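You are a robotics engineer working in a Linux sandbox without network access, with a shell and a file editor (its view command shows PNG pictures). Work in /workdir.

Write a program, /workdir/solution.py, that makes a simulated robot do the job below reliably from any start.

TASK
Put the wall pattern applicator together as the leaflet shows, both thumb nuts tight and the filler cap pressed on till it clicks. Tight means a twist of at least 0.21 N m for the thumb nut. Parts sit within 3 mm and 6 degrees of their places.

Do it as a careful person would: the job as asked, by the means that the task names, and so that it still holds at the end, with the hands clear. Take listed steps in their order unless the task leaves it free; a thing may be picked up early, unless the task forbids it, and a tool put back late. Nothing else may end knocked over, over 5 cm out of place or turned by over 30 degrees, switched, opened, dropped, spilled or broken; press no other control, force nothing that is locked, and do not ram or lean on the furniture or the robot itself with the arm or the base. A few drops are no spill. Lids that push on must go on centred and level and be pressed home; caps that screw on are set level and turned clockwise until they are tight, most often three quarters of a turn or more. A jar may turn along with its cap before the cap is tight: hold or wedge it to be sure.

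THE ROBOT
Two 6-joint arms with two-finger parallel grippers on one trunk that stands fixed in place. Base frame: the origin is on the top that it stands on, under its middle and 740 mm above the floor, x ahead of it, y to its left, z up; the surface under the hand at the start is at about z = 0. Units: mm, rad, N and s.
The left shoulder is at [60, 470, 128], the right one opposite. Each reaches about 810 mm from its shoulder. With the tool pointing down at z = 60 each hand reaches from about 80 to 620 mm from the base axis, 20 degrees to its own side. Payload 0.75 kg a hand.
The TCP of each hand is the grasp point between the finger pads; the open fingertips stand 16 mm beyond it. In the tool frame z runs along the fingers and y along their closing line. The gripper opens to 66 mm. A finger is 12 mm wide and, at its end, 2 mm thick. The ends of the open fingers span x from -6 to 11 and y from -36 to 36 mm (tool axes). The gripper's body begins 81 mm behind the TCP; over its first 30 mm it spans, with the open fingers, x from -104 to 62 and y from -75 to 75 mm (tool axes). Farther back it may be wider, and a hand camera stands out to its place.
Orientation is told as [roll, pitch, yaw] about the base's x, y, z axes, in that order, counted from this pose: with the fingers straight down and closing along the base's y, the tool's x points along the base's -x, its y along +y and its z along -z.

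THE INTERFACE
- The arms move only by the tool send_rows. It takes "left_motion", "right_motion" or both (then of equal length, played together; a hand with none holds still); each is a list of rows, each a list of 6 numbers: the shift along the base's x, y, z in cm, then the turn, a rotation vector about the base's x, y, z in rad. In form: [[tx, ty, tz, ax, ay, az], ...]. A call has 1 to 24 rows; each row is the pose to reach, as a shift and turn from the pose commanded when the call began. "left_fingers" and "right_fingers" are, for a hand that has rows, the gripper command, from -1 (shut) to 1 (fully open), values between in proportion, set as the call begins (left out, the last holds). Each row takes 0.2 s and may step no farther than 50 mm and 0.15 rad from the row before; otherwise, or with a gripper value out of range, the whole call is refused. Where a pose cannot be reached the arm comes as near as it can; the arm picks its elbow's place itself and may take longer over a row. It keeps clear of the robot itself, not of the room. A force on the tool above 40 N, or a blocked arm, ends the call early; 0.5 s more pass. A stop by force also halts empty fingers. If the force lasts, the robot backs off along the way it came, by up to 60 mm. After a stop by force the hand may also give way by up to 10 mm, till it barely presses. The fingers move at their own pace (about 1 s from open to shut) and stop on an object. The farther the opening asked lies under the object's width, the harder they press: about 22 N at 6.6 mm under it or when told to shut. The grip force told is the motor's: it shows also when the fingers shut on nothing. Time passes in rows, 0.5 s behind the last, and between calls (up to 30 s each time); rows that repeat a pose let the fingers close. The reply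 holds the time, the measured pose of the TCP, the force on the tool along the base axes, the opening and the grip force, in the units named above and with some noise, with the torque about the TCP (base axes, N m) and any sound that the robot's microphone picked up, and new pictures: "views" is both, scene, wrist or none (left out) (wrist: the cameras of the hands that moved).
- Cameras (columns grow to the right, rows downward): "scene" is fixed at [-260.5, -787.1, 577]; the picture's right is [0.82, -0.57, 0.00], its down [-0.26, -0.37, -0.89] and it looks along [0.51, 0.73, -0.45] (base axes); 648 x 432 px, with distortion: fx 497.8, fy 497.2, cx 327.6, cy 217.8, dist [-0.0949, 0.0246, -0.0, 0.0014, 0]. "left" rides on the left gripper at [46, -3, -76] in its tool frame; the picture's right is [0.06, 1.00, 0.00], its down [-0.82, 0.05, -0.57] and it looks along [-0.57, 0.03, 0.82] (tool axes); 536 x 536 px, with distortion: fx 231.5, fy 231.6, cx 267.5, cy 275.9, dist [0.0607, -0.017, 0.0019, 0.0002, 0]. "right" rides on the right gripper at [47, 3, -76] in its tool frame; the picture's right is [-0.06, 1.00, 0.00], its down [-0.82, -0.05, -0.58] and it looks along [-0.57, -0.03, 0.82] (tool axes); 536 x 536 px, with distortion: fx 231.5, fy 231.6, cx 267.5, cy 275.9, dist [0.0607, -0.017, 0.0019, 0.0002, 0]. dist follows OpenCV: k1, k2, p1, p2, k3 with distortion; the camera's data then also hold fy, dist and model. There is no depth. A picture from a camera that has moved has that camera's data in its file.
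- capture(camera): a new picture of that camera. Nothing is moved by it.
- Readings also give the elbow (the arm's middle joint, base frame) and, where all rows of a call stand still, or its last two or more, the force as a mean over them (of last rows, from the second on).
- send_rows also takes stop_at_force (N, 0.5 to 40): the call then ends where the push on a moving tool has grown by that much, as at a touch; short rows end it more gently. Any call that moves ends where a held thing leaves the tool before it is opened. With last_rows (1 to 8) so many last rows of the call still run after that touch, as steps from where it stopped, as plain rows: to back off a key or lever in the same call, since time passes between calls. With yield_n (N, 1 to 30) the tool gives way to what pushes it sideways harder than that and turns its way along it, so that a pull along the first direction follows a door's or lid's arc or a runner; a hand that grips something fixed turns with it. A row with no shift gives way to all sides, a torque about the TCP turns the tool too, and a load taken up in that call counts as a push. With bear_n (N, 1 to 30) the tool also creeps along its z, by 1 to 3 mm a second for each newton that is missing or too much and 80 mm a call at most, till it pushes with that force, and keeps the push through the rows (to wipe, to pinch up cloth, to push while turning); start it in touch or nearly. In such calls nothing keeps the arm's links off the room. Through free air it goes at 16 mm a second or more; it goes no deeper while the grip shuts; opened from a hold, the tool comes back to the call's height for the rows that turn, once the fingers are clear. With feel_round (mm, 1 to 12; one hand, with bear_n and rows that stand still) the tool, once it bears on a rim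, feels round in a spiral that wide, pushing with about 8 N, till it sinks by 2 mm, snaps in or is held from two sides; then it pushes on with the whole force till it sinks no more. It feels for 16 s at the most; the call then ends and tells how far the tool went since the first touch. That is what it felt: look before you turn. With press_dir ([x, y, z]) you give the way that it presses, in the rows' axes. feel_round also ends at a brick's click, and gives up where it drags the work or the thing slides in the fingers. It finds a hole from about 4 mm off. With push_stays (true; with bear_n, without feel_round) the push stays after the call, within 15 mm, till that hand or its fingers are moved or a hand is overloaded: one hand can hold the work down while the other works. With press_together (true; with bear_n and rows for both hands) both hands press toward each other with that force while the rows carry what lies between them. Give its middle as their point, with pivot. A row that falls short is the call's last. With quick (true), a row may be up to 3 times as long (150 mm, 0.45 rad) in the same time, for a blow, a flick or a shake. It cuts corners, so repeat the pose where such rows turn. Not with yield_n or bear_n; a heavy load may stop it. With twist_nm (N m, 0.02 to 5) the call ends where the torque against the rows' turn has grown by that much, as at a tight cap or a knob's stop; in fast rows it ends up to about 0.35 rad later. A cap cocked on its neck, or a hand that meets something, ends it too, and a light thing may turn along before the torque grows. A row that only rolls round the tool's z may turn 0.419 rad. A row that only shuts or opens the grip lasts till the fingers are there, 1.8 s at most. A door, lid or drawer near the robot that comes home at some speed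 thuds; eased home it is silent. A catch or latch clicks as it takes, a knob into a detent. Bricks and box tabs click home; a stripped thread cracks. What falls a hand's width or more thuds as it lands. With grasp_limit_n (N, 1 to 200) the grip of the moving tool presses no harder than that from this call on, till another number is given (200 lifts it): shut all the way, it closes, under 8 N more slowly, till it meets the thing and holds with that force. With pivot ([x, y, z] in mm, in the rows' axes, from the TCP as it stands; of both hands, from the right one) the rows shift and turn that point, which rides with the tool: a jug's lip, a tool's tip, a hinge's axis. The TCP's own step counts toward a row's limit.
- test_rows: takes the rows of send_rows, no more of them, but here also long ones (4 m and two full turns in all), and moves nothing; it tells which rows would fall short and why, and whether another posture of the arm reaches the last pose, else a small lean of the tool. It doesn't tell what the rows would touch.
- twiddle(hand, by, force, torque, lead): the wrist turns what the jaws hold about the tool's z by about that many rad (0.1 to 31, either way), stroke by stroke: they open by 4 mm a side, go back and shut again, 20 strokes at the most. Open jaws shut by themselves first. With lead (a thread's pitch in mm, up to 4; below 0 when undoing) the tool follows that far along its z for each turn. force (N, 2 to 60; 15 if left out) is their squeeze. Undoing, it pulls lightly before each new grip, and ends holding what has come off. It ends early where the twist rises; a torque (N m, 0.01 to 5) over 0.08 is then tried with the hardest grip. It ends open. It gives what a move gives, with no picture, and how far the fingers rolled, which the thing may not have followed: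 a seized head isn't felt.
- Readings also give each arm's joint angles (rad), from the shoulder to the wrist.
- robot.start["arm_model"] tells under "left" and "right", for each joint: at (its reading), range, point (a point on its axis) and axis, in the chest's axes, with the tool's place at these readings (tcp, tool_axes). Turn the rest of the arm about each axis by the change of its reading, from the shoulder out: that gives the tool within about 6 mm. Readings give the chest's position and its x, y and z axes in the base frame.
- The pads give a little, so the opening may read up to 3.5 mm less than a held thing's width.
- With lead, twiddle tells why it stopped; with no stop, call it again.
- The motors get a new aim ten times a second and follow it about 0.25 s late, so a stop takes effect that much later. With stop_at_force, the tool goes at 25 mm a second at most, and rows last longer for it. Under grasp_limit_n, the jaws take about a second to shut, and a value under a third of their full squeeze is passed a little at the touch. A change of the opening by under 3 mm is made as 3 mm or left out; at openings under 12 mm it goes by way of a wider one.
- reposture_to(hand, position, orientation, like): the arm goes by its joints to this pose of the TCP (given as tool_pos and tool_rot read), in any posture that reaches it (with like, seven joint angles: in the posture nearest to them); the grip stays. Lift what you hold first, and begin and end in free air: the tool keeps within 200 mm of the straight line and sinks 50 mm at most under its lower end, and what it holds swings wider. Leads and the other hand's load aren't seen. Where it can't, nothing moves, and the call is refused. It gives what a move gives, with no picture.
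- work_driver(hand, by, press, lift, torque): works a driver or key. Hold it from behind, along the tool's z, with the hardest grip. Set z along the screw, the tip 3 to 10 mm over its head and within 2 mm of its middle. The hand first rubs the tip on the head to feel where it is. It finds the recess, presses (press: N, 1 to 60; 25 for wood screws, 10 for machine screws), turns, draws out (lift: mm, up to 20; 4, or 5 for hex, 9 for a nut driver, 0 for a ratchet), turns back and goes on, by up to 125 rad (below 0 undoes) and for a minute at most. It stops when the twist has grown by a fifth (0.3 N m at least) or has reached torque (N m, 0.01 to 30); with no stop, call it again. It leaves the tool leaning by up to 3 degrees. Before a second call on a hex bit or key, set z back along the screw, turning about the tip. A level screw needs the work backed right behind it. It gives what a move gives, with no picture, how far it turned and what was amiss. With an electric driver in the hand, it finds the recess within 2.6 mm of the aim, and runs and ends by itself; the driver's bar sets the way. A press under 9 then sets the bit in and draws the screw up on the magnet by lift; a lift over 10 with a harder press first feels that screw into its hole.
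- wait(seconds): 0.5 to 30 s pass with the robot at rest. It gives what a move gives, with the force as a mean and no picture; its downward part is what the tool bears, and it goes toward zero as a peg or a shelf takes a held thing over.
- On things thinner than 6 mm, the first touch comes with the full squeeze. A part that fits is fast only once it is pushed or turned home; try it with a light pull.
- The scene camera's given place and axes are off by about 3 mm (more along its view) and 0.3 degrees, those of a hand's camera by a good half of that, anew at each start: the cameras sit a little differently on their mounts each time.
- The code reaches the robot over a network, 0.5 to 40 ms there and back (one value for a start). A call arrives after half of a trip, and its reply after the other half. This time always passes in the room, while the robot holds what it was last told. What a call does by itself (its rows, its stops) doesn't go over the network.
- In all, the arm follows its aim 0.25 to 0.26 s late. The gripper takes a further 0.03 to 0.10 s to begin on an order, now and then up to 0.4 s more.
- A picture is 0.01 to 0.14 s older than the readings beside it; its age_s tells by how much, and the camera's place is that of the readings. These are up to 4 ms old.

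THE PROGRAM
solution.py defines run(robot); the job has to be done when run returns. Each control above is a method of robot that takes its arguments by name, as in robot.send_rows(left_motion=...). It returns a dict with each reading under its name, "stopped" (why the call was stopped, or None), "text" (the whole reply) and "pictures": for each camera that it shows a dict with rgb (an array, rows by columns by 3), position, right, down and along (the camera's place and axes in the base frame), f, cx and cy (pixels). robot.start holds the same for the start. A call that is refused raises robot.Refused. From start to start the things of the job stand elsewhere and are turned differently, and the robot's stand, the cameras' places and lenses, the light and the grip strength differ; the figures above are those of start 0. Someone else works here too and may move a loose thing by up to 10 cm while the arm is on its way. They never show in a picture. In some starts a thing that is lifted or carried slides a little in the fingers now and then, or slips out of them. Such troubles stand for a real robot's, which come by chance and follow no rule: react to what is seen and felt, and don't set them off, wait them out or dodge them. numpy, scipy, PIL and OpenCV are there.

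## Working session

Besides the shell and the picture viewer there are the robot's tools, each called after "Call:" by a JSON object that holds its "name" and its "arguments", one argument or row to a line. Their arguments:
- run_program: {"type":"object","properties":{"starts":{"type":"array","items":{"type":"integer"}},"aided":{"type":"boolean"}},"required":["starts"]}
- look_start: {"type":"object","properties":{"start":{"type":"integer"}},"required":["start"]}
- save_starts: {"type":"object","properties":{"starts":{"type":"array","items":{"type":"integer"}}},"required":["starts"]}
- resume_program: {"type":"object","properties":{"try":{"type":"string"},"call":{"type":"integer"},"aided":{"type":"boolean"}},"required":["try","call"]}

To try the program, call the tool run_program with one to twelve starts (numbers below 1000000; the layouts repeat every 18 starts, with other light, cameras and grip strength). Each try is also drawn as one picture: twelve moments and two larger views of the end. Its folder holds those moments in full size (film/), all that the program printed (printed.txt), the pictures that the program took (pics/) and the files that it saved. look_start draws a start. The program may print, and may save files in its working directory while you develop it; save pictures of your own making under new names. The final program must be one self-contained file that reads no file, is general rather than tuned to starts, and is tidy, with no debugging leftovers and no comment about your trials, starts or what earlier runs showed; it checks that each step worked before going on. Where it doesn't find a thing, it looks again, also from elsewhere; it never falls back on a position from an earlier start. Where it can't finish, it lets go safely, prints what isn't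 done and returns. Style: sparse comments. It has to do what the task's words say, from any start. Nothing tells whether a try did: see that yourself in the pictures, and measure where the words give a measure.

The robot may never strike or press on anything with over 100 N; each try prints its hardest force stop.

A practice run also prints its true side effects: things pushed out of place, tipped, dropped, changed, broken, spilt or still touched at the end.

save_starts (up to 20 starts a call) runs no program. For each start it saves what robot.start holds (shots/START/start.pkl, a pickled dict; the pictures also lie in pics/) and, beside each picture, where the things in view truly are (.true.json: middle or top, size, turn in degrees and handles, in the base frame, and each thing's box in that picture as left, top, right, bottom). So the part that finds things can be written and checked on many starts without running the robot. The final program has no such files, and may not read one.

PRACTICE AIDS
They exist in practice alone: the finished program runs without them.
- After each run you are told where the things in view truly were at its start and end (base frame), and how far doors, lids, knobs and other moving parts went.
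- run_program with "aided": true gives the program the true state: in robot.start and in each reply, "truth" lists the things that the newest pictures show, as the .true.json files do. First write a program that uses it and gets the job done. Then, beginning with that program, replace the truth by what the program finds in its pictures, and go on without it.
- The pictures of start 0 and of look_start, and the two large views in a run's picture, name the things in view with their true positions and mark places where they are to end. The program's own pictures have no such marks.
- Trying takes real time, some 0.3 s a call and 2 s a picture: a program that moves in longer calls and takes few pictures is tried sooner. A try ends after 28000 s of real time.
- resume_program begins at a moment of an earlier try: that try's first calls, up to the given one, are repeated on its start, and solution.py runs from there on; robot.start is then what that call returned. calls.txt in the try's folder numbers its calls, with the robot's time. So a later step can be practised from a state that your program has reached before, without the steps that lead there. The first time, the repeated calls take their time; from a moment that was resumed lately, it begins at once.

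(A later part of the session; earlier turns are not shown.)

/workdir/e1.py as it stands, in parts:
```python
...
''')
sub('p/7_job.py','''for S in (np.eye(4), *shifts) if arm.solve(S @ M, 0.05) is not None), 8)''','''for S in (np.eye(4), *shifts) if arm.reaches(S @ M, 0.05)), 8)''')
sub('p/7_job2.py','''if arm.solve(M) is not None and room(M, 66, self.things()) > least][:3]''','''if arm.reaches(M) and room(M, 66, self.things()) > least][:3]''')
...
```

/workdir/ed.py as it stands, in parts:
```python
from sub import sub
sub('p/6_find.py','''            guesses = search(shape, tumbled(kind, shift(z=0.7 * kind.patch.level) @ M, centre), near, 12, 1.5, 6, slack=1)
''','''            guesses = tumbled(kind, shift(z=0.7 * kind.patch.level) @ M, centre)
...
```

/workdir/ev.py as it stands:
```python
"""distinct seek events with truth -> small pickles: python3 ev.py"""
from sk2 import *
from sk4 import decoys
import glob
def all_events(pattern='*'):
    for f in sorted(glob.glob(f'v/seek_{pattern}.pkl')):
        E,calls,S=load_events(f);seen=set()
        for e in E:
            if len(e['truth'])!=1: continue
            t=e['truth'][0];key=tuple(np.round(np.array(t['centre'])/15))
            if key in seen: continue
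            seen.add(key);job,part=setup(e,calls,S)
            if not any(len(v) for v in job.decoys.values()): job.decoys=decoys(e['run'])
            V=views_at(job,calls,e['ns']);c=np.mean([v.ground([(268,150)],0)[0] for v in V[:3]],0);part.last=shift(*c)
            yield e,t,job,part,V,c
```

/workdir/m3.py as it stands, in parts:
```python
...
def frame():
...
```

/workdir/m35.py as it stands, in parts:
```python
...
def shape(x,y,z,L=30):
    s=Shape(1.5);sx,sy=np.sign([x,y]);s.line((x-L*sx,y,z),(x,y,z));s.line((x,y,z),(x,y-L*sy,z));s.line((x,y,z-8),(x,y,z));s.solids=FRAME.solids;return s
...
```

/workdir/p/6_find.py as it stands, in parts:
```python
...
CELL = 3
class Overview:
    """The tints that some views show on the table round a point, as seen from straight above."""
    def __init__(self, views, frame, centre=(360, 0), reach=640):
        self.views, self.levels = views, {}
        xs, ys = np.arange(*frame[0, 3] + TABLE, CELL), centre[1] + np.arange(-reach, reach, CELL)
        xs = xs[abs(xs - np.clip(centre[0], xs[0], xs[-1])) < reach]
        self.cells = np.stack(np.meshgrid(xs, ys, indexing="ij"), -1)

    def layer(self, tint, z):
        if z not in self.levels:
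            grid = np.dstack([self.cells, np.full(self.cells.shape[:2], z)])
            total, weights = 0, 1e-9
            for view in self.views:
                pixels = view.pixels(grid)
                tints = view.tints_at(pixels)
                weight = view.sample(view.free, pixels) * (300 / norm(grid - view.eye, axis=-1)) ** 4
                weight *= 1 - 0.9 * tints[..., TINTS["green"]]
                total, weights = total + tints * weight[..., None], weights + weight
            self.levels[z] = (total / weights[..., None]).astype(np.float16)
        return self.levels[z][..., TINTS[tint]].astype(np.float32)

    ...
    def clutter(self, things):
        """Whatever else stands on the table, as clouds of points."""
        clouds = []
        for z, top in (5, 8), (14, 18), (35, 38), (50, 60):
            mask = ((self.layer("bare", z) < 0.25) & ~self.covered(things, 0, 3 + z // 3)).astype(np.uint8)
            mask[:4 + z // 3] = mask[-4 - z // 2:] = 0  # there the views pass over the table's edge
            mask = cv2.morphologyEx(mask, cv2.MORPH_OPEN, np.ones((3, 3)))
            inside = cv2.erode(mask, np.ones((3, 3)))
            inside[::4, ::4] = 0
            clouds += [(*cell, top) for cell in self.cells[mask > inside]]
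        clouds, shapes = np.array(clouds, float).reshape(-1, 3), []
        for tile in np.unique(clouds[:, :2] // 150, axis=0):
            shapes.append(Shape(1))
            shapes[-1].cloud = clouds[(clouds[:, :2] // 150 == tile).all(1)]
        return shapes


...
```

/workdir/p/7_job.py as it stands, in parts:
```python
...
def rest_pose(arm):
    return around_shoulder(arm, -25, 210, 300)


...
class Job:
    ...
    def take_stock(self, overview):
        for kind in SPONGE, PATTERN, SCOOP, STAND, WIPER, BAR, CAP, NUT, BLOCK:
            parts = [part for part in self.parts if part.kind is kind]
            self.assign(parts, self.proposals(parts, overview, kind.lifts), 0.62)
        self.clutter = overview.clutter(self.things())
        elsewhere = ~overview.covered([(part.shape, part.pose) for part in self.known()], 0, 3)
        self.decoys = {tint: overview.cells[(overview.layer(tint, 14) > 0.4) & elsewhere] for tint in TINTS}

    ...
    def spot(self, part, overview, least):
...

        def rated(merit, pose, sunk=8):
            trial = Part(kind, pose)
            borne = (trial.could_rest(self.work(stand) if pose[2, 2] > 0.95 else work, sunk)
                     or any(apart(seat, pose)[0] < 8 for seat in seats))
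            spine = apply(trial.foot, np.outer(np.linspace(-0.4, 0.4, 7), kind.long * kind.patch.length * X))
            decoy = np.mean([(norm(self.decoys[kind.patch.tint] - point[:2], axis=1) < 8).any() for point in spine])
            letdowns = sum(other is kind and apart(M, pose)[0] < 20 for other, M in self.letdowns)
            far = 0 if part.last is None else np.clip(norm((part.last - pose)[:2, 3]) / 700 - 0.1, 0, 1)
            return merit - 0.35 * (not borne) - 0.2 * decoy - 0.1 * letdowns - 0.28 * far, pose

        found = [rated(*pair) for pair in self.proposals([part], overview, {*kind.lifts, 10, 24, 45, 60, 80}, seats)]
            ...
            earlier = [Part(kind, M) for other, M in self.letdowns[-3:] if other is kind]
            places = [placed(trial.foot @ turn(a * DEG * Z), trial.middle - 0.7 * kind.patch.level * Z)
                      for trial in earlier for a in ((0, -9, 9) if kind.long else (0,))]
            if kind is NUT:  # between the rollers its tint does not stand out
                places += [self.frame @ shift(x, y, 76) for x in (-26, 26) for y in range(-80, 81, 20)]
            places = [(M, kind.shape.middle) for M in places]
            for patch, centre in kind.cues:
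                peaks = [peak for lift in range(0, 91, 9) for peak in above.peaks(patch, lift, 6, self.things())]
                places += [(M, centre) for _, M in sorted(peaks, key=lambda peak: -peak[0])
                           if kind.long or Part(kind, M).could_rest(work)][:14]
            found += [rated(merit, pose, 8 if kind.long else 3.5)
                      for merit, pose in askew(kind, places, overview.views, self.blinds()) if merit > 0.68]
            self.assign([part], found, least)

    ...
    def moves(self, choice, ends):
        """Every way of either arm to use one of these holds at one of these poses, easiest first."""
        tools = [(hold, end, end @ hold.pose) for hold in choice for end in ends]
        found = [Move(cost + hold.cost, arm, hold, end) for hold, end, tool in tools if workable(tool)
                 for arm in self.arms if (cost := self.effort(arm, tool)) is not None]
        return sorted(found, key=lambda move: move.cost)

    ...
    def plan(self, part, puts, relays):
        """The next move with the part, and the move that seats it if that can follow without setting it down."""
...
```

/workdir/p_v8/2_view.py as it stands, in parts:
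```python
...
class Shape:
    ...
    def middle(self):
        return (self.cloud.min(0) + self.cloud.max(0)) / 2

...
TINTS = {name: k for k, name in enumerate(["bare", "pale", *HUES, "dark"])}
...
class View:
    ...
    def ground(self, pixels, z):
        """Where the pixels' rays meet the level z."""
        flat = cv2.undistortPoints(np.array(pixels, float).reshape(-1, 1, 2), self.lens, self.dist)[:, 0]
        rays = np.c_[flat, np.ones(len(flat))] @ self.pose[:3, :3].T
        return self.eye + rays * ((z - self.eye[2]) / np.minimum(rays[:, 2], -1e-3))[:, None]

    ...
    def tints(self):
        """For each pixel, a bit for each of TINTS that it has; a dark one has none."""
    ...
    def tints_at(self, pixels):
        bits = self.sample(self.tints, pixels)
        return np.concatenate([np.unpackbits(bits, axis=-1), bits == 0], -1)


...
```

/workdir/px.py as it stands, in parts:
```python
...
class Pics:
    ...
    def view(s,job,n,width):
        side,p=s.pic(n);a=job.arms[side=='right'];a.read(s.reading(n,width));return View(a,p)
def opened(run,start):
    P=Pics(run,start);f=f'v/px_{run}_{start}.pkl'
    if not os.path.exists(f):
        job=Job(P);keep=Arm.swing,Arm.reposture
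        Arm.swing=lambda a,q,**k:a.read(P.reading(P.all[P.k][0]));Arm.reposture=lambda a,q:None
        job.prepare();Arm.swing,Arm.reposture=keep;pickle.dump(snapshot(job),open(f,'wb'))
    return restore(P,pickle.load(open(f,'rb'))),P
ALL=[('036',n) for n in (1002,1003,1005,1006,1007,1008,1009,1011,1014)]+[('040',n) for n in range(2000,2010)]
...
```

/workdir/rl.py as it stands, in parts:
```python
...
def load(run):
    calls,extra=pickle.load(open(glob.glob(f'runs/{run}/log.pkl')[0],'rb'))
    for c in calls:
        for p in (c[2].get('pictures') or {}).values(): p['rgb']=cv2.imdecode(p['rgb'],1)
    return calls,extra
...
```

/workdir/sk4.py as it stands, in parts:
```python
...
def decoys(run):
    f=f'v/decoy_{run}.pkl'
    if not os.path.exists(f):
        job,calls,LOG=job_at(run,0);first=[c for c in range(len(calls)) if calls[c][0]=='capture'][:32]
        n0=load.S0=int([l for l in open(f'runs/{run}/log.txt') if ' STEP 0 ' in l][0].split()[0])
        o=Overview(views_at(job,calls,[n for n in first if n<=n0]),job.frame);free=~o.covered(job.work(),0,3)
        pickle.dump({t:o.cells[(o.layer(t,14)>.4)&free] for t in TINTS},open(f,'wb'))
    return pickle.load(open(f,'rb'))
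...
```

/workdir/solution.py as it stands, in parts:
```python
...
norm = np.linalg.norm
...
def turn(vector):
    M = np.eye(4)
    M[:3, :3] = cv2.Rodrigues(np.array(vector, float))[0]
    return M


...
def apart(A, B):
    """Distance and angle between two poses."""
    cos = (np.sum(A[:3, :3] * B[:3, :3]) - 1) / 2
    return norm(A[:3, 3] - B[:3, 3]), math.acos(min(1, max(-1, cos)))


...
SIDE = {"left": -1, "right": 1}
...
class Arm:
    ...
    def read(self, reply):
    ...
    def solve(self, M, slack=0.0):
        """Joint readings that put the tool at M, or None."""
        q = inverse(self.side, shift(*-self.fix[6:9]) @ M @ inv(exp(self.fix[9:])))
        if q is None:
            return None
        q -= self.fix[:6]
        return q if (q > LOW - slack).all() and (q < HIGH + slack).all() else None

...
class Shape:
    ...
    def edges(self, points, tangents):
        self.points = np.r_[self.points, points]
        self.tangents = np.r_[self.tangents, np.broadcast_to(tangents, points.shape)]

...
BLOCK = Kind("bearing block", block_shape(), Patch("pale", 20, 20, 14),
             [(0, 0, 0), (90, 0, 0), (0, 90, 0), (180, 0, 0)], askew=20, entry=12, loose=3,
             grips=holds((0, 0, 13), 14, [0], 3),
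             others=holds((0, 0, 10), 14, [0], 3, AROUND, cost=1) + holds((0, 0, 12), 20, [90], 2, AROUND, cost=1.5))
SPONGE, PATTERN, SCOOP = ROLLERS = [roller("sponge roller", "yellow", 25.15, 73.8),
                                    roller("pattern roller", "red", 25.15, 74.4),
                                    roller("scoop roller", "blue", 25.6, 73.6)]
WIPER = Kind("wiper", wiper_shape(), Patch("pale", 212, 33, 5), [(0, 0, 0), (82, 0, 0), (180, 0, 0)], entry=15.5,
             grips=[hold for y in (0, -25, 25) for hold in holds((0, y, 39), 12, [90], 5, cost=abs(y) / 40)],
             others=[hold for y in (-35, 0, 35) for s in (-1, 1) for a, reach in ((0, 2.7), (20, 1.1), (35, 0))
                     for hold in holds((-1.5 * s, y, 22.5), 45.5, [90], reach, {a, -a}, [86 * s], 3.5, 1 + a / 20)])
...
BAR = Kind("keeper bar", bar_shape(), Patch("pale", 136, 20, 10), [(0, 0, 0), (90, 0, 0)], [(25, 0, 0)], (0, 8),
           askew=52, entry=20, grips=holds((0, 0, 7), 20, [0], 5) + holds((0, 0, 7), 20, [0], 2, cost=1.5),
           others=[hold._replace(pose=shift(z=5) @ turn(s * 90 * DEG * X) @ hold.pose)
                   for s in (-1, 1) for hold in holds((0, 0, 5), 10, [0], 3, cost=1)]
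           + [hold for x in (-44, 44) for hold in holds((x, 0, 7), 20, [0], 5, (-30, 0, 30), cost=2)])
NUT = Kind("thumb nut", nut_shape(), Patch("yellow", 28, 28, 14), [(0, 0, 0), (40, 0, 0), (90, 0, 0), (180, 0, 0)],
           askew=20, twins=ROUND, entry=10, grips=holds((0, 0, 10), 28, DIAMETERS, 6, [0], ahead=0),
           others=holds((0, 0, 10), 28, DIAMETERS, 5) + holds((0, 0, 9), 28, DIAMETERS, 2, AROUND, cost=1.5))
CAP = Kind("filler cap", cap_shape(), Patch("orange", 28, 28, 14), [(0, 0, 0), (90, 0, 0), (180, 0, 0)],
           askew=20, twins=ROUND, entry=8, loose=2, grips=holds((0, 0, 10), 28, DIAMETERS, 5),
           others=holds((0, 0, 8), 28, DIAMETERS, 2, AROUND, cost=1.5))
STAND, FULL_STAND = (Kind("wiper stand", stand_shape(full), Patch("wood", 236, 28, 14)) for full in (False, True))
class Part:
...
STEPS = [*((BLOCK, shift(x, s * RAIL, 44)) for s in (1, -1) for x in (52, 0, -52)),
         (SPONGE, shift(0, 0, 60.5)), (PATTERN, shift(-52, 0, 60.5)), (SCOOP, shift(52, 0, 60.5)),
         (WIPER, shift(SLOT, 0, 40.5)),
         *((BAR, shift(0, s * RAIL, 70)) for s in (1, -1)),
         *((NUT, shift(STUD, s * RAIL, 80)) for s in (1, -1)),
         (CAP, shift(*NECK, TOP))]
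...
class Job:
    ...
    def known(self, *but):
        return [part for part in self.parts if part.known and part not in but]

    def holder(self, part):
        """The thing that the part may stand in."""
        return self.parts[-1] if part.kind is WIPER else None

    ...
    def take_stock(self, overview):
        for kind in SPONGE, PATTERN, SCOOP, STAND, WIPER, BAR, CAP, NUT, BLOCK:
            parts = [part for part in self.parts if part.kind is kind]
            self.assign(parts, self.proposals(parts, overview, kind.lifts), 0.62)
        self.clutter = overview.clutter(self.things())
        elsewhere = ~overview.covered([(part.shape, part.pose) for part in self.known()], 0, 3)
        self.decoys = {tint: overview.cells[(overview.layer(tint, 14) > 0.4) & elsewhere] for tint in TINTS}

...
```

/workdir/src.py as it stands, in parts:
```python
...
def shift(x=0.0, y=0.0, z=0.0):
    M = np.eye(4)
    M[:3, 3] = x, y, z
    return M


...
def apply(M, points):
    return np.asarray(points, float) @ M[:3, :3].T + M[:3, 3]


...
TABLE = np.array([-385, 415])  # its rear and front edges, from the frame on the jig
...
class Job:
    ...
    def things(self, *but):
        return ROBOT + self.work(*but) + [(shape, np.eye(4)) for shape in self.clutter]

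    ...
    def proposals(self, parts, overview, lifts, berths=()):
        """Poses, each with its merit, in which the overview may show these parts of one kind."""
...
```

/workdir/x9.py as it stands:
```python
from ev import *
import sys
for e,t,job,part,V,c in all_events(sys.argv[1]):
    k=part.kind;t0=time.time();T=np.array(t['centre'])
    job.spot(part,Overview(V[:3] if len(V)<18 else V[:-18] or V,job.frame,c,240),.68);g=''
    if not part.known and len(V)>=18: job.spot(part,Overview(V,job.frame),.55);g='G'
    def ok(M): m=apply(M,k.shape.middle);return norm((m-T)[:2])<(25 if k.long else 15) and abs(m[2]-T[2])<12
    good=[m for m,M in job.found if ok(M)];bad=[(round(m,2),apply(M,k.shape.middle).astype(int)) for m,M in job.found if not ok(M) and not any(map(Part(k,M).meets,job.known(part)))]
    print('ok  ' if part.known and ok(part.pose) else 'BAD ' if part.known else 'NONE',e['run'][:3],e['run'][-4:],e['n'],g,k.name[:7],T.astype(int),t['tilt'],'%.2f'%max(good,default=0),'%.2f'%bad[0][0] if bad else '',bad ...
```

```bash
cd /workdir && pkill -f z3.py; for f in v/px_*.old; do mv $f ${f%.old}; done; ls v/px_* | wc -l; python3 - <<'E'
def sub(f,a,b):
    s=open(f).read();assert s.count(a)==1,(f,a,s.count(a));open(f,'w').write(s.replace(a,b))
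sub('p/6_find.py','''        self.views, self.levels = views, {}
        xs, ys = np.arange(*frame[0, 3] + TABLE, CELL), centre[1] + np.arange(-reach, reach, CELL)
''','''        self.views, self.levels, self.rear = views, {}, frame[0, 3] + TABLE[0]
        xs, ys = np.arange(*frame[0, 3] + TABLE, CELL), centre[1] + np.arange(-reach, reach, CELL)
''')
sub('p/6_find.py','''                tints = view.tints_at(pixels)
''','''                tints, (x, _, height) = view.tints_at(pixels), view.eye
                floor = (grid[..., 0] - x) * height < (self.rear + 8 - x) * (height - z)
                tints[floor] = np.arange(len(TINTS)) == TINTS["bare"]  # the floor would pass for pale parts
''')
sub('p/6_find.py','''            mask[:4 + z // 3] = mask[-4 - z // 2:] = 0  # there the views pass over the table's edge
''','')
E
grep -n "^TINTS\|^HUES" -A2 p/2_view.py; python3 build.py; cp final_v3.py solution.py
cat > z3.py <<'E'
"""stock-take regression: python3 z3.py k n [module]  (every n-th start from k)"""
from px import *
ALL+=[('045' if n<5010 else '046',n) for n in range(5000,5020)]
keep=Job.assign;R={}
def assign(s,missing,found,least):
    keep(s,missing,found,least);k=missing[0].kind
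    rest=[(m,M) for m,M in found if not any(map(Part(k,M).meets,s.known(s.holder(missing[0]))))]
    used=[max([m for m,M in found if M is p.pose],default=0) for p in missing]
    m,M=max(rest,key=lambda p:p[0],default=(0,np.eye(4)));R[k.name]=(min(used),m,M[:2,3])
Job.assign=assign
def first_views(job,P):
    V=[P.view(job,n,66) for n,_ in P.all[:32]];out=V[:18];k=18
    for side in SIDE:
        c=0
        while k<len(V) and c<7 and V[k].arm.side==side and norm(V[k].ground([(268,230)],56)[0]-job.frame[:3,3])<110: out.append(V[k]);k+=1;c+=1
    return out
NAMES={'bearing block':BLOCK,'keeper bar':BAR,'paint wiper':WIPER,'thumb nut':NUT,'filler cap':CAP,'pattern roller':PATTERN,'sponge roller':SPONGE,'scoop roller':SCOOP}
def truths(start):
    T={}
    for f in glob.glob(f'shots/{start}/pics/*.true.json'):
        d=json.load(open(f));d=d if isinstance(d,list) else d.get('things',d)
        for t in d:
            if t['name'] in NAMES: T[tuple(t['centre'])]=NAMES[t['name']]
    return T
if __name__=='__main__':
  sel=ALL[::-1][int(sys.argv[1])::int(sys.argv[2])] if len(sys.argv[1])<3 else [a for a in ALL if str(a[1]) in sys.argv[1:]]
  for run,start in sel:
    job,P=opened(run,start);V=first_views(job,P)
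    job.parts=[Part(k) for k,_ in STEPS]+[Part(STAND)];job.clutter=[];job.take_stock(Overview(V,job.frame))
    miss=[(k.name,np.round(c).tolist()) for c,k in truths(start).items() if min([norm(p.middle[:2]-c[:2]) for p in job.known() if p.kind is k],default=99)>18]
    C=np.concatenate([c.cloud for c in job.clutter]);rear=C[(C[:,0]<60)&(abs(C[:,1])<350)&(norm(C[:,:2],axis=1)>60)]
    worst=min(R.items(),key=lambda kv:kv[1][0]-kv[1][1])
    print(start,len(V),'known',sum(p.known for p in job.parts),'MISS' if miss else '',miss or '','rear',len(rear),rear.mean(0).round() if len(rear) else '',worst[0],'%.2f %.2f'%worst[1][:2],worst[1][2].round(),flush=True)
E
head -c 600 shots/5015/pics/000_scene.true.json; (OMP_NUM_THREADS=1 python3 z3.py 5015 2009 2005 > v/z3a.txt 2>&1 &) ; time OMP_NUM_THREADS=1 python3 z3.py 2002 2000 5010; sleep 5; cat v/z3a.txt
```

```text
39
154:HUES = {"red": (345, 26, 0.45), "orange": (11, 17, 0.35), "wood": (28, 16, 0.25), "yellow": (38.5, 22, 0.25),
155-        "green": (95, 70, 0.15), "blue": (205, 35, 0.45)}  # first hue, span, least saturation
156:TINTS = {name: k for k, name in enumerate(["bare", "pale", *HUES, "dark"])}
157-
158-
{"time_s": 0.0, "things": [{"name": "bearing block", "centre": [66.0, -117.0, 13.0], "size": [14.0, 20.0, 26.0], "yaw": 105.0, "tilt": 0, "foot_top_z": [0.0, 26.0], "box": [335, 315, 349, 337]}, {"name": "bearing block", "centre": [567.0, -101.0, 13.0], "size": [14.0, 20.0, 26.0], "yaw": -112.0, "tilt": 0, "foot_top_z": [0.0, 26.0], "box": [475, 221, 487, 235]}, {"name": "bearing block", "centre": [100.0, -294.0, 13.0], "size": [14.0, 20.0, 26.0], "yaw": -92.0, "tilt": 0, "foot_top_z": [0.0, 26.0], "box": [448, 347, 465, 372]}, {"name": "bearing block", "centre": [477.0, -85.0, 13.0], "size": 2000 18 known 15 MISS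 [('wiper', [461.0, -310.0, 28.0])] rear 0  wiper 0.00 0.49 [ 310. -662.]
2002 18 known 15 MISS [('wiper', [461.0, -210.0, 28.0])] rear 0  wiper 0.00 0.51 [ 381. -282.]
5010 18 known 16   rear 169 [-109.   70.   34.] wiper stand 0.67 0.63 [ 681. -638.]
2005 18 known 16   rear 0  wiper 0.86 0.75 [ 401. -168.]
2009 18 known 16   rear 26 [-112. -345.   40.] bearing block 0.74 0.68 [ 332. -544.]
5015 18 known 16   rear 26 [-110. -345.   43.] bearing block 0.85 0.71 [ 356. -545.]
real	1m34.086s
user	1m30.256s
sys	0m0.582s
```

```bash
cd /workdir && python3 - <<'E'
s=open('z3.py').read()
s=s.replace("norm(V[k].ground([(268,230)],56)[0]-job.frame[:3,3])<110","abs(apply(V[k].back,job.frame[:3,3]+56*Z)[1])<60+0.2*300 and abs(apply(V[k].back,job.frame[:3,3]+56*Z)[0])<70 and 215<norm(V[k].eye-job.frame[:3,3]-56*Z)<370")
open('z3.py','w').write(s)
E
cat > z4.py <<'E'
from z3 import *
keep2=Job.assign
def assign2(s,missing,found,least):
    k=missing[0].kind
    if k in (STAND,WIPER): print('   ',k.name,[(float(round(m,2)),tuple(apply(M,k.shape.middle).astype(int).tolist())) for m,M in sorted(found,key=lambda p:-p[0])[:5]])
    keep2(s,missing,found,least)
Job.assign=assign2
for run,start in [a for a in ALL if str(a[1]) in sys.argv[1:]]:
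    job,P=opened(run,start);V=[P.view(job,n,66) for n,_ in P.all[18:33]]
    print([ (v.arm.side[0],apply(v.back,job.frame[:3,3]+56*Z).round().tolist()) for v in V])
    V=first_views(job,P);print(start,len(V))
    for dx in 0,1,2:
        job.parts=[Part(k) for k,_ in STEPS]+[Part(STAND)];job.clutter=[];o=Overview(V,shift(dx)@job.frame)
        for kind in SPONGE,PATTERN,SCOOP,STAND,WIPER:
            parts=[p for p in job.parts if p.kind is kind];job.assign(parts,job.proposals(parts,o,kind.lifts),.62)
E
(OMP_NUM_THREADS=1 python3 z4.py 2000 > v/z3a.txt 2>&1 &) ; time OMP_NUM_THREADS=1 python3 z4.py 2002; sleep 3; cat v/z3a.txt
```

```text
[('l', [-27.0, -161.0, 281.0]), ('l', [-43.0, -112.0, 224.0]), ('l', [-29.0, -82.0, 229.0]), ('l', [-33.0, -118.0, 210.0]), ('l', [9.0, -132.0, 191.0]), ('l', [34.0, -126.0, 209.0]), ('l', [34.0, -91.0, 213.0]), ('r', [38.0, -143.0, 298.0]), ('r', [17.0, -129.0, 193.0]), ('r', [-18.0, -140.0, 199.0]), ('r', [35.0, -131.0, 216.0]), ('r', [35.0, -101.0, 245.0]), ('r', [6.0, -73.0, 230.0]), ('r', [-27.0, -83.0, 228.0]), ('l', [-31.0, 94.0, 225.0])]
2002 18
    wiper stand [(0.63, (737, -519, 10)), (0.63, (737, -533, 10)), (0.62, (737, -367, 9)), (0.62, (737, -574, 9)), (0.62, (737, -574, 9))]
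    wiper [(0.51, (373, -261, 4)), (0.49, (247, -381, 22)), (0.48, (324, -595, 22)), (0.47, (338, -273, 4)), (0.46, (719, -527, 27))]
    wiper stand [(0.64, (736, -289, 9)), (0.64, (736, -373, 9)), (0.64, (737, -517, 10)), (0.63, (737, -391, 10)), (0.62, (737, -523, 10))]
    wiper [(0.51, (373, -260, 4)), (0.47, (338, -273, 4)), (0.46, (266, -399, 22)), (0.45, (303, -390, 22)), (0.44, (248, -379, 22))]
    wiper stand [(0.66, (736, -313, 9)), (0.65, (736, -287, 9)), (0.65, (736, -380, 9)), (0.64, (737, -486, 9)), (0.64, (737, -534, 9))]
    wiper [(0.5, (373, -261, 4)), (0.49, (338, -273, 4)), (0.48, (245, -381, 22)), (0.44, (719, -311, 27)), (0.43, (259, -381, 22))]
[('l', [-26.0, -158.0, 290.0]), ('l', [-30.0, -100.0, 244.0]), ('l', [3.0, -91.0, 222.0]), ('l', [16.0, -112.0, 245.0]), ('l', [-3.0, -101.0, 243.0]), ('l', [-19.0, -97.0, 222.0]), ('l', [-23.0, -111.0, 218.0]), ('r', [6.0, -159.0, 290.0]), ('r', [-10.0, -107.0, 238.0]), ('r', [-11.0, -98.0, 218.0]), ('r', [-7.0, -116.0, 222.0]), ('r', [10.0, -120.0, 211.0]), ('r', [18.0, -114.0, 211.0]), ('r', [17.0, -98.0, 214.0]), ('l', [78.0, 27.0, 174.0])]
2000 18
    wiper stand [(0.68, (743, -384, 9)), (0.68, (743, -384, 9)), (0.66, (742, -423, 9)), (0.66, (742, -446, 9)), (0.66, (743, -337, 9))]
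    wiper [(0.49, (331, -662, 4)), (0.48, (212, -280, 4)), (0.45, (285, 581, 22)), (0.44, (383, -491, 4)), (0.41, (347, -484, 4))]
    wiper stand [(0.84, (352, -144, 10)), (0.84, (333, -144, 10)), (0.82, (333, -144, 9)), (0.79, (348, -144, 9)), (0.68, (743, -384, 9))]
    wiper [(0.55, (366, -153, 28)), (0.48, (212, -280, 4)), (0.46, (258, 582, 22)), (0.45, (285, 581, 22)), (0.42, (383, -491, 4))]
    wiper stand [(0.88, (348, -144, 9)), (0.84, (333, -144, 9)), (0.81, (333, -144, 9)), (0.81, (342, -144, 9)), (0.68, (744, -375, 10))]
    wiper [(0.59, (357, -153, 27)), (0.48, (212, -280, 4)), (0.46, (286, 581, 22)), (0.43, (419, -498, 4)), (0.42, (383, -491, 4))]
real	0m43.557s
user	0m41.492s
sys	0m0.517s
```

```bash
cd /workdir; python3 - <<'E'
def sub(f,a,b):
    s=open(f).read();assert s.count(a)==1,(f,a,s.count(a));open(f,'w').write(s.replace(a,b))
sub('p/6_find.py','''        self.views, self.levels, self.rear = views, {}, frame[0, 3] + TABLE[0]
        xs, ys = np.arange(*frame[0, 3] + TABLE, CELL), centre[1] + np.arange(-reach, reach, CELL)
''','''        self.views, self.levels, self.edges = views, {}, frame[0, 3] + TABLE
        xs, ys = np.arange(*self.edges, CELL), centre[1] + np.arange(-reach, reach, CELL)
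''')
sub('p/6_find.py','''                floor = (grid[..., 0] - x) * height < (self.rear + 8 - x) * (height - z)
                tints[floor] = np.arange(len(TINTS)) == TINTS["bare"]  # the floor would pass for pale parts
''','''                behind = x + (grid[..., 0] - x) * height / max(1, height - z)
                beyond = (behind < self.edges[0] + 10) | (behind > self.edges[1] - 14)
                tints[beyond] = np.arange(len(TINTS)) == TINTS["bare"]  # the room would pass for parts
''')
s=open('z3.py').read()
s=s.replace("abs(apply(V[k].back,job.frame[:3,3]+56*Z)[1])<60+0.2*300 and abs(apply(V[k].back,job.frame[:3,3]+56*Z)[0])<70 and 215<norm(V[k].eye-job.frame[:3,3]-56*Z)<370","(abs(apply(V[k].back,job.frame[:3,3]+56*Z)-[0,-118,245])<[60,62,70]).all()")
open('z3.py','w').write(s)
E
python3 build.py; cp final_v3.py solution.py
(OMP_NUM_THREADS=1 python3 z3.py 0 2 > v/z3a.txt 2>&1 &) ; (OMP_NUM_THREADS=1 python3 z3.py 1 2 > v/z3b.txt 2>&1 &); sleep 560; cat v/z3a.txt v/z3b.txt
```

```text
5019 32 known 16   rear 0  bearing block 0.76 0.70 [ 413. -536.]
5017 32 known 16   rear 0  wiper 0.79 0.77 [ 455. -222.]
5015 32 known 16   rear 0  bearing block 0.83 0.70 [ 356. -545.]
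5013 32 known 16   rear 0  wiper 0.82 0.67 [ 395. -373.]
5011 32 known 16   rear 0  bearing block 0.81 0.71 [ 356. -494.]
5009 32 known 16   rear 0  bearing block 0.88 0.73 [ 407. -537.]
5007 32 known 16   rear 0  bearing block 0.84 0.75 [ 361. -532.]
5005 32 known 16   rear 0  wiper stand 1.04 0.90 [328. -93.]
5003 32 known 16   rear 0  wiper 0.72 0.50 [553. 573.]
5001 32 known 16   rear 0  bearing block 0.85 0.69 [ 415. -535.]
2009 32 known 16   rear 0  bearing block 0.72 0.67 [ 332. -544.]
2007 32 known 16   rear 0  wiper 0.92 0.66 [ 396. -373.]
2005 32 known 16   rear 0  wiper 0.83 0.75 [ 401. -168.]
2003 32 known 16   rear 0  bearing block 0.86 0.70 [ 409. -535.]
2001 32 known 16   rear 23 [-119.  336.   49.] bearing block 0.82 0.69 [ 361. -533.]
1014 32 known 16   rear 0  wiper stand 1.08 0.82 [299. -96.]
1009 32 known 16   rear 0  wiper stand 0.96 0.86 [ 322. -618.]
1007 32 known 16   rear 0  wiper 0.70 0.48 [370. 576.]
5018 32 known 16   rear 0  bearing block 0.80 0.70 [ 405. -539.]
5016 32 known 16   rear 0  bearing block 0.82 0.70 [ 420. -534.]
5014 32 known 16   rear 0  bearing block 0.88 0.73 [ 327. -500.]
5012 32 known 16   rear 0  bearing block 0.85 0.70 [ 411. -599.]
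5010 32 known 16   rear 0  bearing block 0.92 0.76 [ 325. -587.]
5008 32 known 16   rear 0  bearing block 0.89 0.74 [ 401. -535.]
5006 32 known 16   rear 56 [-61. 328.  22.] bearing block 0.83 0.63 [ 385. -642.]
5004 32 known 16   rear 0  bearing block 0.74 0.71 [ 400. -541.]
5002 32 known 16   rear 0  bearing block 0.85 0.71 [535. 296.]
5000 32 known 16   rear 0  bearing block 0.83 0.69 [ 382. -606.]
2008 32 known 16   rear 0  bearing block 0.87 0.76 [ 412. -534.]
2006 32 known 16   rear 0  bearing block 0.93 0.77 [ 410. -538.]
2004 32 known 16   rear 0  bearing block 0.90 0.68 [ 328. -595.]
2002 32 known 16   rear 0  bearing block 0.93 0.65 [ 408. -535.]
2000 32 known 16   rear 0  wiper 0.72 0.50 [248. 583.]
1011 32 known 16   rear 0  bearing block 0.93 0.71 [ 361. -593.]
1008 32 known 16   rear 0  bearing block 0.81 0.72 [ 401. -539.]
1006 32 known 16   rear 0  bearing block 0.83 0.71 [536. 295.]
```

```bash
cd /workdir; tail -n 2 v/z3a.txt v/z3b.txt; python3 - <<'E'
def sub(f,a,b):
    s=open(f).read();assert s.count(a)==1,(f,a,s.count(a));open(f,'w').write(s.replace(a,b))
sub('p/7_job.py','''            self.assign(parts, self.proposals(parts, overview, kind.lifts), 0.62)
''','''            found = [(merit - 0.1 * (apart(pose, self.frame)[0] > 555), pose)  # that far off lie other jobs' things
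                     for merit, pose in self.proposals(parts, overview, kind.lifts)]
            self.assign(parts, found, 0.62)
''')
E
python3 build.py; cp final_v3.py solution.py; ls v/seek_*.pkl | wc -l; ls -t v/*.txt | head -12; cat sk2.py | head -40
cat > z5.py <<'E'
"""can a part lying in the rear strip be planned for?"""
from z3 import *
job,P=opened('046',int(sys.argv[1]));V=first_views(job,P)
job.parts=[Part(k) for k,_ in STEPS]+[Part(STAND)];job.clutter=[];job.take_stock(Overview(V,job.frame))
rng=np.random.default_rng(0);rear=job.frame[0,3]+TABLE[0]
for a in job.arms: a.q=a.solve(rest_pose(a))
for step in 0,12:
    kind,seat=STEPS[step];part=job.parts[step]
    puts=job.moves(kind.grips,[job.frame@seat@t for t in kind.twins])
    for x in (rear+15,rear+45,-20):
        row=''
        for y in (-340,-280,-200,-120,120,200,280):
            part.pose=shift(x,y)@turn(rng.random()*6.3*Z)@kind.rests[rng.integers(3) if kind is BLOCK else 0]
            for job.daring in 0,2,4:
                move,put=job.plan(part,puts,0)
                if move: break
            row+=' %d%s'%(job.daring,'s' if put else 'r') if move else ' --'
        print(kind.name,int(x),row,flush=True)
E
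(OMP_NUM_THREADS=1 timeout 500 python3 z5.py 5014 > v/z3a.txt 2>&1 &) ; time OMP_NUM_THREADS=1 timeout 500 python3 z5.py 5015; sleep 10; cat v/z3a.txt
```

```text
==> v/z3a.txt <==
1005 32 known 16   rear 0  bearing block 0.75 0.69 [ 415. -537.]
1002 32 known 16   rear 0  bearing block 0.89 0.73 [ 400. -600.]

==> v/z3b.txt <==
1006 32 known 16   rear 0  bearing block 0.83 0.71 [536. 295.]
1003 32 known 16   rear 0  bearing block 0.88 0.73 [ 403. -536.]
41
v/z3a.txt
v/z3b.txt
v/o3.txt
v/o2.txt
v/o1.txt
v/me_043.txt
v/ok.txt
v/nh1.txt
v/nh2.txt
v/sk4.txt
from sk import *
def load_events(f):
    E,calls,S=pickle.load(open(f,'rb'))
    for c in calls:
        for p in (c[2].get('pictures') or {}).values(): p['rgb']=cv2.imdecode(p['rgb'],1)
    return E,calls,S
def overview(e,job,calls):
    V=views_at(job,calls,e['ns'])
    if len(V)>=18: return Overview(V[-18:]),None
    c=np.mean([v.ground([(268,150)],0)[0] for v in V],0)
    return Overview(V,c[:2],(240,240)),c
if __name__=='__main__':
  for f in sys.argv[1:]:
    E,calls,S=load_events(f);R=[]
    for e in E:
        job,part=setup(e,calls,S);kind=part.kind;o,c=overview(e,job,calls)
        loose=[p for p in job.parts if not p.seated];blinds=moved(FRAME.solids,job.frame)+job.blinds(*loose);rows=[]
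        for lift in sorted({*kind.lifts,10,24,45,60,80}):
            for rank,(merit,M) in enumerate(o.peaks(kind.patch,lift,6,job.things())):
                score,pose=recognise(kind,[M@s for s in kind.stances],o.views,blinds)
                rows.append(dict(lift=lift,rank=rank,merit=merit,score=score,pose=pose))
        R.append(dict(e,rows=rows,centre=c,kind=kind.name))
    pickle.dump(R,open(f.replace('seek_','cand_'),'wb'));print(f,flush=True)
bearing block -105  0r 0r 0r 0r 0r 0r 0s
bearing block -75  0r 0r 0r 0r 0r 0r 0r
bearing block -20  0r 0r 0r 0r 0r 0r 0r
thumb nut -105  0r 0r 0r 0r 0s 0s 0s
thumb nut -75  0r 0r 0r 0r 0s 0s 0s
thumb nut -20  0r 0r 0r 0r 0s 0s 0s
bearing block -53  0r 0r 0r 0r 0r 0r 0s
bearing block -23  0r 0r 0r 0r 0r 0r 0r
bearing block -20  0r 0r 0r 0r 0r 0r 0r
thumb nut -53  0r 0r 0r 0r 0s 0s 0s
thumb nut -23  0r 0r 0r 0r 0s 0s 0s
thumb nut -20  0r 0r 0r 0r 0s 0s 0s
real	0m46.479s
user	0m45.815s
sys	0m0.224s
```

```bash
cd /workdir && mkdir -p /tmp/old && cd /tmp/old && for f in /workdir/*.py; do b=$(basename $f); [ $b != src.py ] && cp $f .; done; ln -sfn /workdir/v v; ln -sfn /workdir/runs runs; ln -sfn /workdir/shots shots; cat /workdir/p_v8/*.py > src.py
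sed -i 's/V,job.frame,c,240)/V,c[:2],(240,240))/; s/Overview(V,job.frame)/Overview(V)/' x9.py; sed -i 's/if n<=n0\]),job.frame);free/if n<=n0]));free/' sk4.py
(OMP_NUM_THREADS=1 python3 x9.py '*' > /workdir/v/x9_old.txt 2>&1 &) ; cd /workdir; OMP_NUM_THREADS=1 python3 x9.py '*' > v/x9_new.txt 2>&1; sleep 30; cut -c1-4 v/x9_old.txt | sort | uniq -c; cut -c1-4 v/x9_new.txt | sort | uniq -c
```

```text
Still running in the background as job /tmp/bash_jobs.1000/49a2cf0495d1 (pid 10216).
```

```bash
cd /workdir; wc -l v/x9_old.txt v/x9_new.txt; tail -n 2 v/x9_new.txt; ls v/seek_*.pkl | tr '\n' ' '; paste -d'|' <(cut -c1-75 v/x9_old.txt) <(cut -c1-75 v/x9_new.txt) | awk -F'|' 'substr($1,1,4)!=substr($2,1,4) && $1!="" && $2!=""'
```

```text
   98 v/x9_old.txt
   95 v/x9_new.txt
  193 total
ok   043 4005 499 G wiper [349 -79  58] 14 0.74 0.61 [346 -80  70] 98s
ok   043 4005 618  thumb n [ 337 -158   72] 51 0.96 0.48 [ 335 -156   55] 38s
v/seek_029_start234.pkl v/seek_029_start235.pkl v/seek_029_start237.pkl v/seek_029_start238.pkl v/seek_029_start239.pkl v/seek_029_start240.pkl v/seek_029_start241.pkl v/seek_029_start242.pkl v/seek_029_start243.pkl v/seek_031_start245.pkl v/seek_031_start249.pkl v/seek_032_start249.pkl v/seek_032_start254.pkl v/seek_032_start255.pkl v/seek_032_start260.pkl v/seek_032_start261.pkl v/seek_042_start3009.pkl v/seek_042_start3012.pkl v/seek_042_start3013.pkl v/seek_042_start3014.pkl v/seek_042_start3015.pkl v/seek_042_start3016.pkl v/seek_042_start3017.pkl v/seek_042_start3019.pkl v/seek_042_start3022.pkl v/seek_043_start4000.pkl v/seek_043_start4001.pkl v/seek_043_start4002.pkl v/seek_043_start4003.pkl v/seek_043_start4004.pkl v/seek_043_start4005.pkl v/seek_043_start4006.pkl v/seek_043_start4007.pkl v/seek_043_start4008.pkl v/seek_044_start4010.pkl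 v/seek_044_start4011.pkl v/seek_044_start4012.pkl v/seek_044_start4013.pkl v/seek_044_start4014.pkl v/seek_044_start4016.pkl v/seek_044_start4017.pkl BAD  042 3015 581  thumb n [337 -25  88] 134 0.74 0.76 [405  -1   9] 31s|ok   042 3015 581  thumb n [337 -25  88] 134 0.75 0.72 [405 -43  13] 33s
```

```bash
cd /workdir; wc -l v/x9_old.txt v/x9_new.txt; tail -n 1 v/x9_new.txt;  paste -d'|' <(cut -c1-75 v/x9_old.txt) <(cut -c1-75 v/x9_new.txt) | awk -F'|' 'substr($1,1,4)!=substr($2,1,4) && $1!="" && $2!=""'; grep -v "^ok" v/x9_new.txt | cut -c1-90
```

```text
  115 v/x9_old.txt
  113 v/x9_new.txt
  228 total
ok   044 4014 138  wiper [371 -71  15] 50 0.86 0.68 [395  95  69] 64s
BAD  042 3015 581  thumb n [337 -25  88] 134 0.74 0.76 [405  -1   9] 31s|ok   042 3015 581  thumb n [337 -25  88] 134 0.75 0.72 [405 -43  13] 33s
ok   044 4011 193 G wiper [361 -79  19] 130 0.90 0.31 [ 427 -390   14] 97s|BAD  044 4011 193 G wiper [361 -79  19] 130 0.00 0.29 [ 377 -384   32] 97s
NONE 032 t260 96  bearing [371 119  24] 0 0.00 0.56 [ 274 -227   16] 8s
BAD  043 4006 234  bearing [365 -27  62] 49 0.57 0.89 [203 -91  22] 24s
BAD  044 4011 193 G wiper [361 -79  19] 130 0.00 0.29 [ 377 -384   32] 97s
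```

```bash
cd /workdir && cat > z6.py <<'E'
from ev import *
for e,t,job,part,V,c in all_events('044_start4011'):
    if e['n']!=193: continue
    T=np.array(t['centre']);print(len(V),T,t['yaw'],job.frame[:2,3])
    for dx in 0,1.5:
        o=Overview(V,shift(dx)@job.frame)
        for patch,centre in WIPER.cues:
            peaks=sorted([p for lift in range(0,91,9) for p in o.peaks(patch,lift,6,job.things())],key=lambda p:-p[0])
            print(patch.tint,[(k,float(round(m,2)),tuple(M[:3,3].astype(int).tolist())) for k,(m,M) in enumerate(peaks) if k<14 or norm(M[:2,3]-T[:2])<45])
E
time OMP_NUM_THREADS=1 python3 z6.py; cut -c1-4 v/x9_old.txt | sort | uniq -c; cut -c1-4 v/x9_new.txt | sort | uniq -c
```

```text
21 [361. -79.  19.] -5.0 [320.89  80.39]
pale [(0, 0.49000000953674316, (-13, 638, 63)), (1, 0.44999998807907104, (403, -397, 9)), (2, 0.44999998807907104, (388, -394, 9)), (3, 0.44999998807907104, (418, -400, 9)), (4, 0.4399999976158142, (352, -388, 9)), (5, 0.4399999976158142, (136, -313, 9)), (6, 0.4399999976158142, (166, -340, 9)), (7, 0.41999998688697815, (586, -640, 36)), (8, 0.4000000059604645, (-16, 620, 54)), (9, 0.4000000059604645, (-16, 623, 54)), (10, 0.4000000059604645, (-16, 626, 54)), (11, 0.4000000059604645, (139, -313, 18)), (12, 0.4000000059604645, (169, -340, 18)), (13, 0.3799999952316284, (616, -640, 27))]
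dark [(0, 0.5299999713897705, (442, -247, 0)), (1, 0.5299999713897705, (442, -199, 0)), (2, 0.5199999809265137, (-16, 383, 81)), (3, 0.5199999809265137, (-13, -373, 90)), (4, 0.5099999904632568, (442, -172, 0)), (5, 0.5099999904632568, (-16, -391, 81)), (6, 0.49000000953674316, (-13, 365, 90)), (7, 0.44999998807907104, (322, -34, 90)), (8, 0.4300000071525574, (385, -67, 0)), (9, 0.4300000071525574, (286, -523, 0)), (10, 0.4300000071525574, (157, -454, 90)), (11, 0.4300000071525574, (331, -37, 81)), (12, 0.41999998688697815, (334, -40, 72)), (13, 0.41999998688697815, (136, -424, 90)), (25, 0.3799999952316284, (388, -67, 9)), (28, 0.3799999952316284, (331, -46, 54)), (37, 0.36000001430511475, (352, -49, 45)), (42, 0.3499999940395355, (331, -49, 45))]
pale [(0, 0.49000000953674316, (-11, 638, 63)), (1, 0.44999998807907104, (390, -394, 9)), (2, 0.44999998807907104, (354, -388, 9)), (3, 0.4399999976158142, (147, -322, 9)), (4, 0.4399999976158142, (129, -307, 9)), (5, 0.4399999976158142, (132, -310, 9)), (6, 0.4399999976158142, (162, -337, 9)), (7, 0.4300000071525574, (588, -640, 36)), (8, 0.4099999964237213, (-14, 620, 54)), (9, 0.4099999964237213, (-14, 623, 54)), (10, 0.4099999964237213, (-14, 626, 54)), (11, 0.4099999964237213, (-14, 629, 54)), (12, 0.4099999964237213, (-14, 632, 54)), (13, 0.4099999964237213, (-14, 635, 54))]
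dark [(0, 0.5600000023841858, (-14, -388, 81)), (1, 0.550000011920929, (441, -202, 0)), (2, 0.550000011920929, (441, -223, 0)), (3, 0.5299999713897705, (-14, 383, 81)), (4, 0.5099999904632568, (-11, -373, 90)), (5, 0.5099999904632568, (441, -172, 0)), (6, 0.5099999904632568, (-11, 365, 90)), (7, 0.46000000834465027, (324, -34, 90)), (8, 0.4399999976158142, (387, -67, 0)), (9, 0.4399999976158142, (285, -523, 0)), (10, 0.4399999976158142, (330, -37, 81)), (11, 0.4300000071525574, (438, -238, 9)), (12, 0.41999998688697815, (360, -67, 0)), (13, 0.4099999964237213, (-41, -535, 9)), (28, 0.3799999952316284, (390, -67, 9)), (44, 0.3499999940395355, (354, -49, 45))]
      2 BAD 
      1 NONE
    112 ok  
      2 BAD 
      1 NONE
    110 ok  
real	1m12.367s
user	0m48.817s
sys	0m1.414s
```

```bash
cd /workdir && pkill -f x9.py; python3 - <<'E'
def sub(f,a,b):
    s=open(f).read();assert s.count(a)==1,(f,a,s.count(a));open(f,'w').write(s.replace(a,b))
sub('p/7_job.py','''        def rated(merit, pose, sunk=8):
''','''        def far(pose):
            return 0 if part.last is None else 0.28 * np.clip(norm((part.last - pose)[:2, 3]) / 700 - 0.1, 0, 1)

        def rated(merit, pose, sunk=8):
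''')
sub('p/7_job.py','''            far = 0 if part.last is None else np.clip(norm((part.last - pose)[:2, 3]) / 700 - 0.1, 0, 1)
            return merit - 0.35 * (not borne) - 0.2 * decoy - 0.1 * letdowns - 0.28 * far, pose
''','''            return merit - 0.35 * (not borne) - 0.2 * decoy - 0.1 * letdowns - far(pose), pose
''')
sub('p/7_job.py','sorted(peaks, key=lambda peak: -peak[0])\n                           if kind.long','sorted(peaks, key=lambda peak: far(peak[1]) - peak[0])\n                           if kind.long')
E
python3 build.py; cp final_v3.py solution.py; export OMP_NUM_THREADS=1
(python3 x9.py '044*' > v/x9_a.txt 2>&1; python3 x9.py '042*' > v/x9_b.txt 2>&1) & (python3 x9.py '043*' > v/x9_c.txt 2>&1; python3 x9.py '03*' > v/x9_d.txt 2>&1); wait; cat v/x9_[abcd].txt | cut -c1-4 | sort | uniq -c; grep -hv "^ok" v/x9_[abcd].txt
```

```text
Still running in the background as job /tmp/bash_jobs.1000/0bef8ec7490e (pid 11172).
```

```bash
cd /workdir; cmp solution.py final_v3.py; pgrep -af x9.py | cut -c1-80; wc -l v/x9_[abcd].txt; cat v/x9_[abcd].txt | cut -c1-4 | sort | uniq -c; grep -hv "^ok" v/x9_[abcd].txt; grep "4011" v/x9_a.txt
```

```text
  12 v/x9_a.txt
  19 v/x9_b.txt
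  30 v/x9_c.txt
  20 v/x9_d.txt
  81 total
      2 BAD 
      1 NONE
     78 ok  
BAD  044 4011 193 G wiper [361 -79  19] 130 0.71 0.68 [343 -47  51] 116s
BAD  043 4006 234  bearing [365 -27  62] 49 0.57 0.89 [203 -91  22] 23s
NONE 032 t260 96  bearing [371 119  24] 0 0.00 0.56 [ 274 -227   16] 12s
ok   044 4011 99  wiper [435 -94  24] 90 0.90 0.46 [394 -77  14] 81s
BAD  044 4011 193 G wiper [361 -79  19] 130 0.71 0.68 [343 -47  51] 116s
```

```bash
cd /workdir && python3 final.py && cp solution.py final_v4.py && diff final_v3.py final_v4.py | head -90
```

```text
2220 lines
721a722
> TABLE = np.array([-385, 415])  # its rear and front edges, from the frame on the jig
1054c1055
<         return (borne or (abs(near) < 2.5).sum() > 1) and -30 < self.middle[0] < 750 and near.min() > -sunk
---
>         return (borne or (abs(near) < 2.5).sum() > 1) and near.min() > -sunk
1151c1152
<     """The tints that some views show, as seen from straight above."""
---
>     """The tints that some views show on the table round a point, as seen from straight above."""
1153,1156c1154,1158
<     def __init__(self, views, centre=(360, 0), reach=(390, 640)):
<         self.views, self.levels = views, {}
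<         spans = (np.arange(c - r, c + r, CELL) for c, r in zip(centre, reach))
<         self.cells = np.stack(np.meshgrid(*spans, indexing="ij"), -1)
---
>     def __init__(self, views, frame, centre=(360, 0), reach=640):
>         self.views, self.levels, self.edges = views, {}, frame[0, 3] + TABLE
>         xs, ys = np.arange(*self.edges, CELL), centre[1] + np.arange(-reach, reach, CELL)
>         xs = xs[abs(xs - np.clip(centre[0], xs[0], xs[-1])) < reach]
>         self.cells = np.stack(np.meshgrid(xs, ys, indexing="ij"), -1)
1164c1166,1169
<                 tints = view.tints_at(pixels)
---
>                 tints, (x, _, height) = view.tints_at(pixels), view.eye
>                 behind = x + (grid[..., 0] - x) * height / max(1, height - z)
>                 beyond = (behind < self.edges[0] + 10) | (behind > self.edges[1] - 14)
>                 tints[beyond] = np.arange(len(TINTS)) == TINTS["bare"]  # the room would pass for parts
1433c1438
<         self.take_stock(Overview(survey + closer))
---
>         self.take_stock(Overview(survey + closer, self.frame))
1438c1443,1445
<             self.assign(parts, self.proposals(parts, overview, kind.lifts), 0.62)
---
>             found = [(merit - 0.1 * (apart(pose, self.frame)[0] > 555), pose)  # that far off lie other jobs' things
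>                      for merit, pose in self.proposals(parts, overview, kind.lifts)]
>             self.assign(parts, found, 0.62)
1473a1481,1483
>         def far(pose):
>             return 0 if part.last is None else 0.28 * np.clip(norm((part.last - pose)[:2, 3]) / 700 - 0.1, 0, 1)
> 
1481,1482c1491
<             far = 0 if part.last is None else np.clip(norm((part.last - pose)[:2, 3]) / 700 - 0.1, 0, 1)
<             return merit - 0.35 * (not borne) - 0.2 * decoy - 0.1 * letdowns - 0.28 * far, pose
---
>             return merit - 0.35 * (not borne) - 0.2 * decoy - 0.1 * letdowns - far(pose), pose
1487c1496
<             above = overview if kind.long else Overview(overview.views, apply(self.frame, 26 * X)[:2], (160, 160))
---
>             above = overview if kind.long else Overview(overview.views, self.frame, apply(self.frame, 26 * X), 160)
1496c1505
<                 places += [(M, centre) for _, M in sorted(peaks, key=lambda peak: -peak[0])
---
>                 places += [(M, centre) for _, M in sorted(peaks, key=lambda peak: far(peak[1]) - peak[0])
1515c1524
<                 self.spot(part, Overview(views, point[:2], (240, 240)), 0.68)
---
>                 self.spot(part, Overview(views, self.frame, point, 240), 0.68)
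1520c1529
<             self.spot(part, Overview(views), 0.55 - 0.03 * self.daring)
---
>             self.spot(part, Overview(views, self.frame), 0.55 - 0.03 * self.daring)
```

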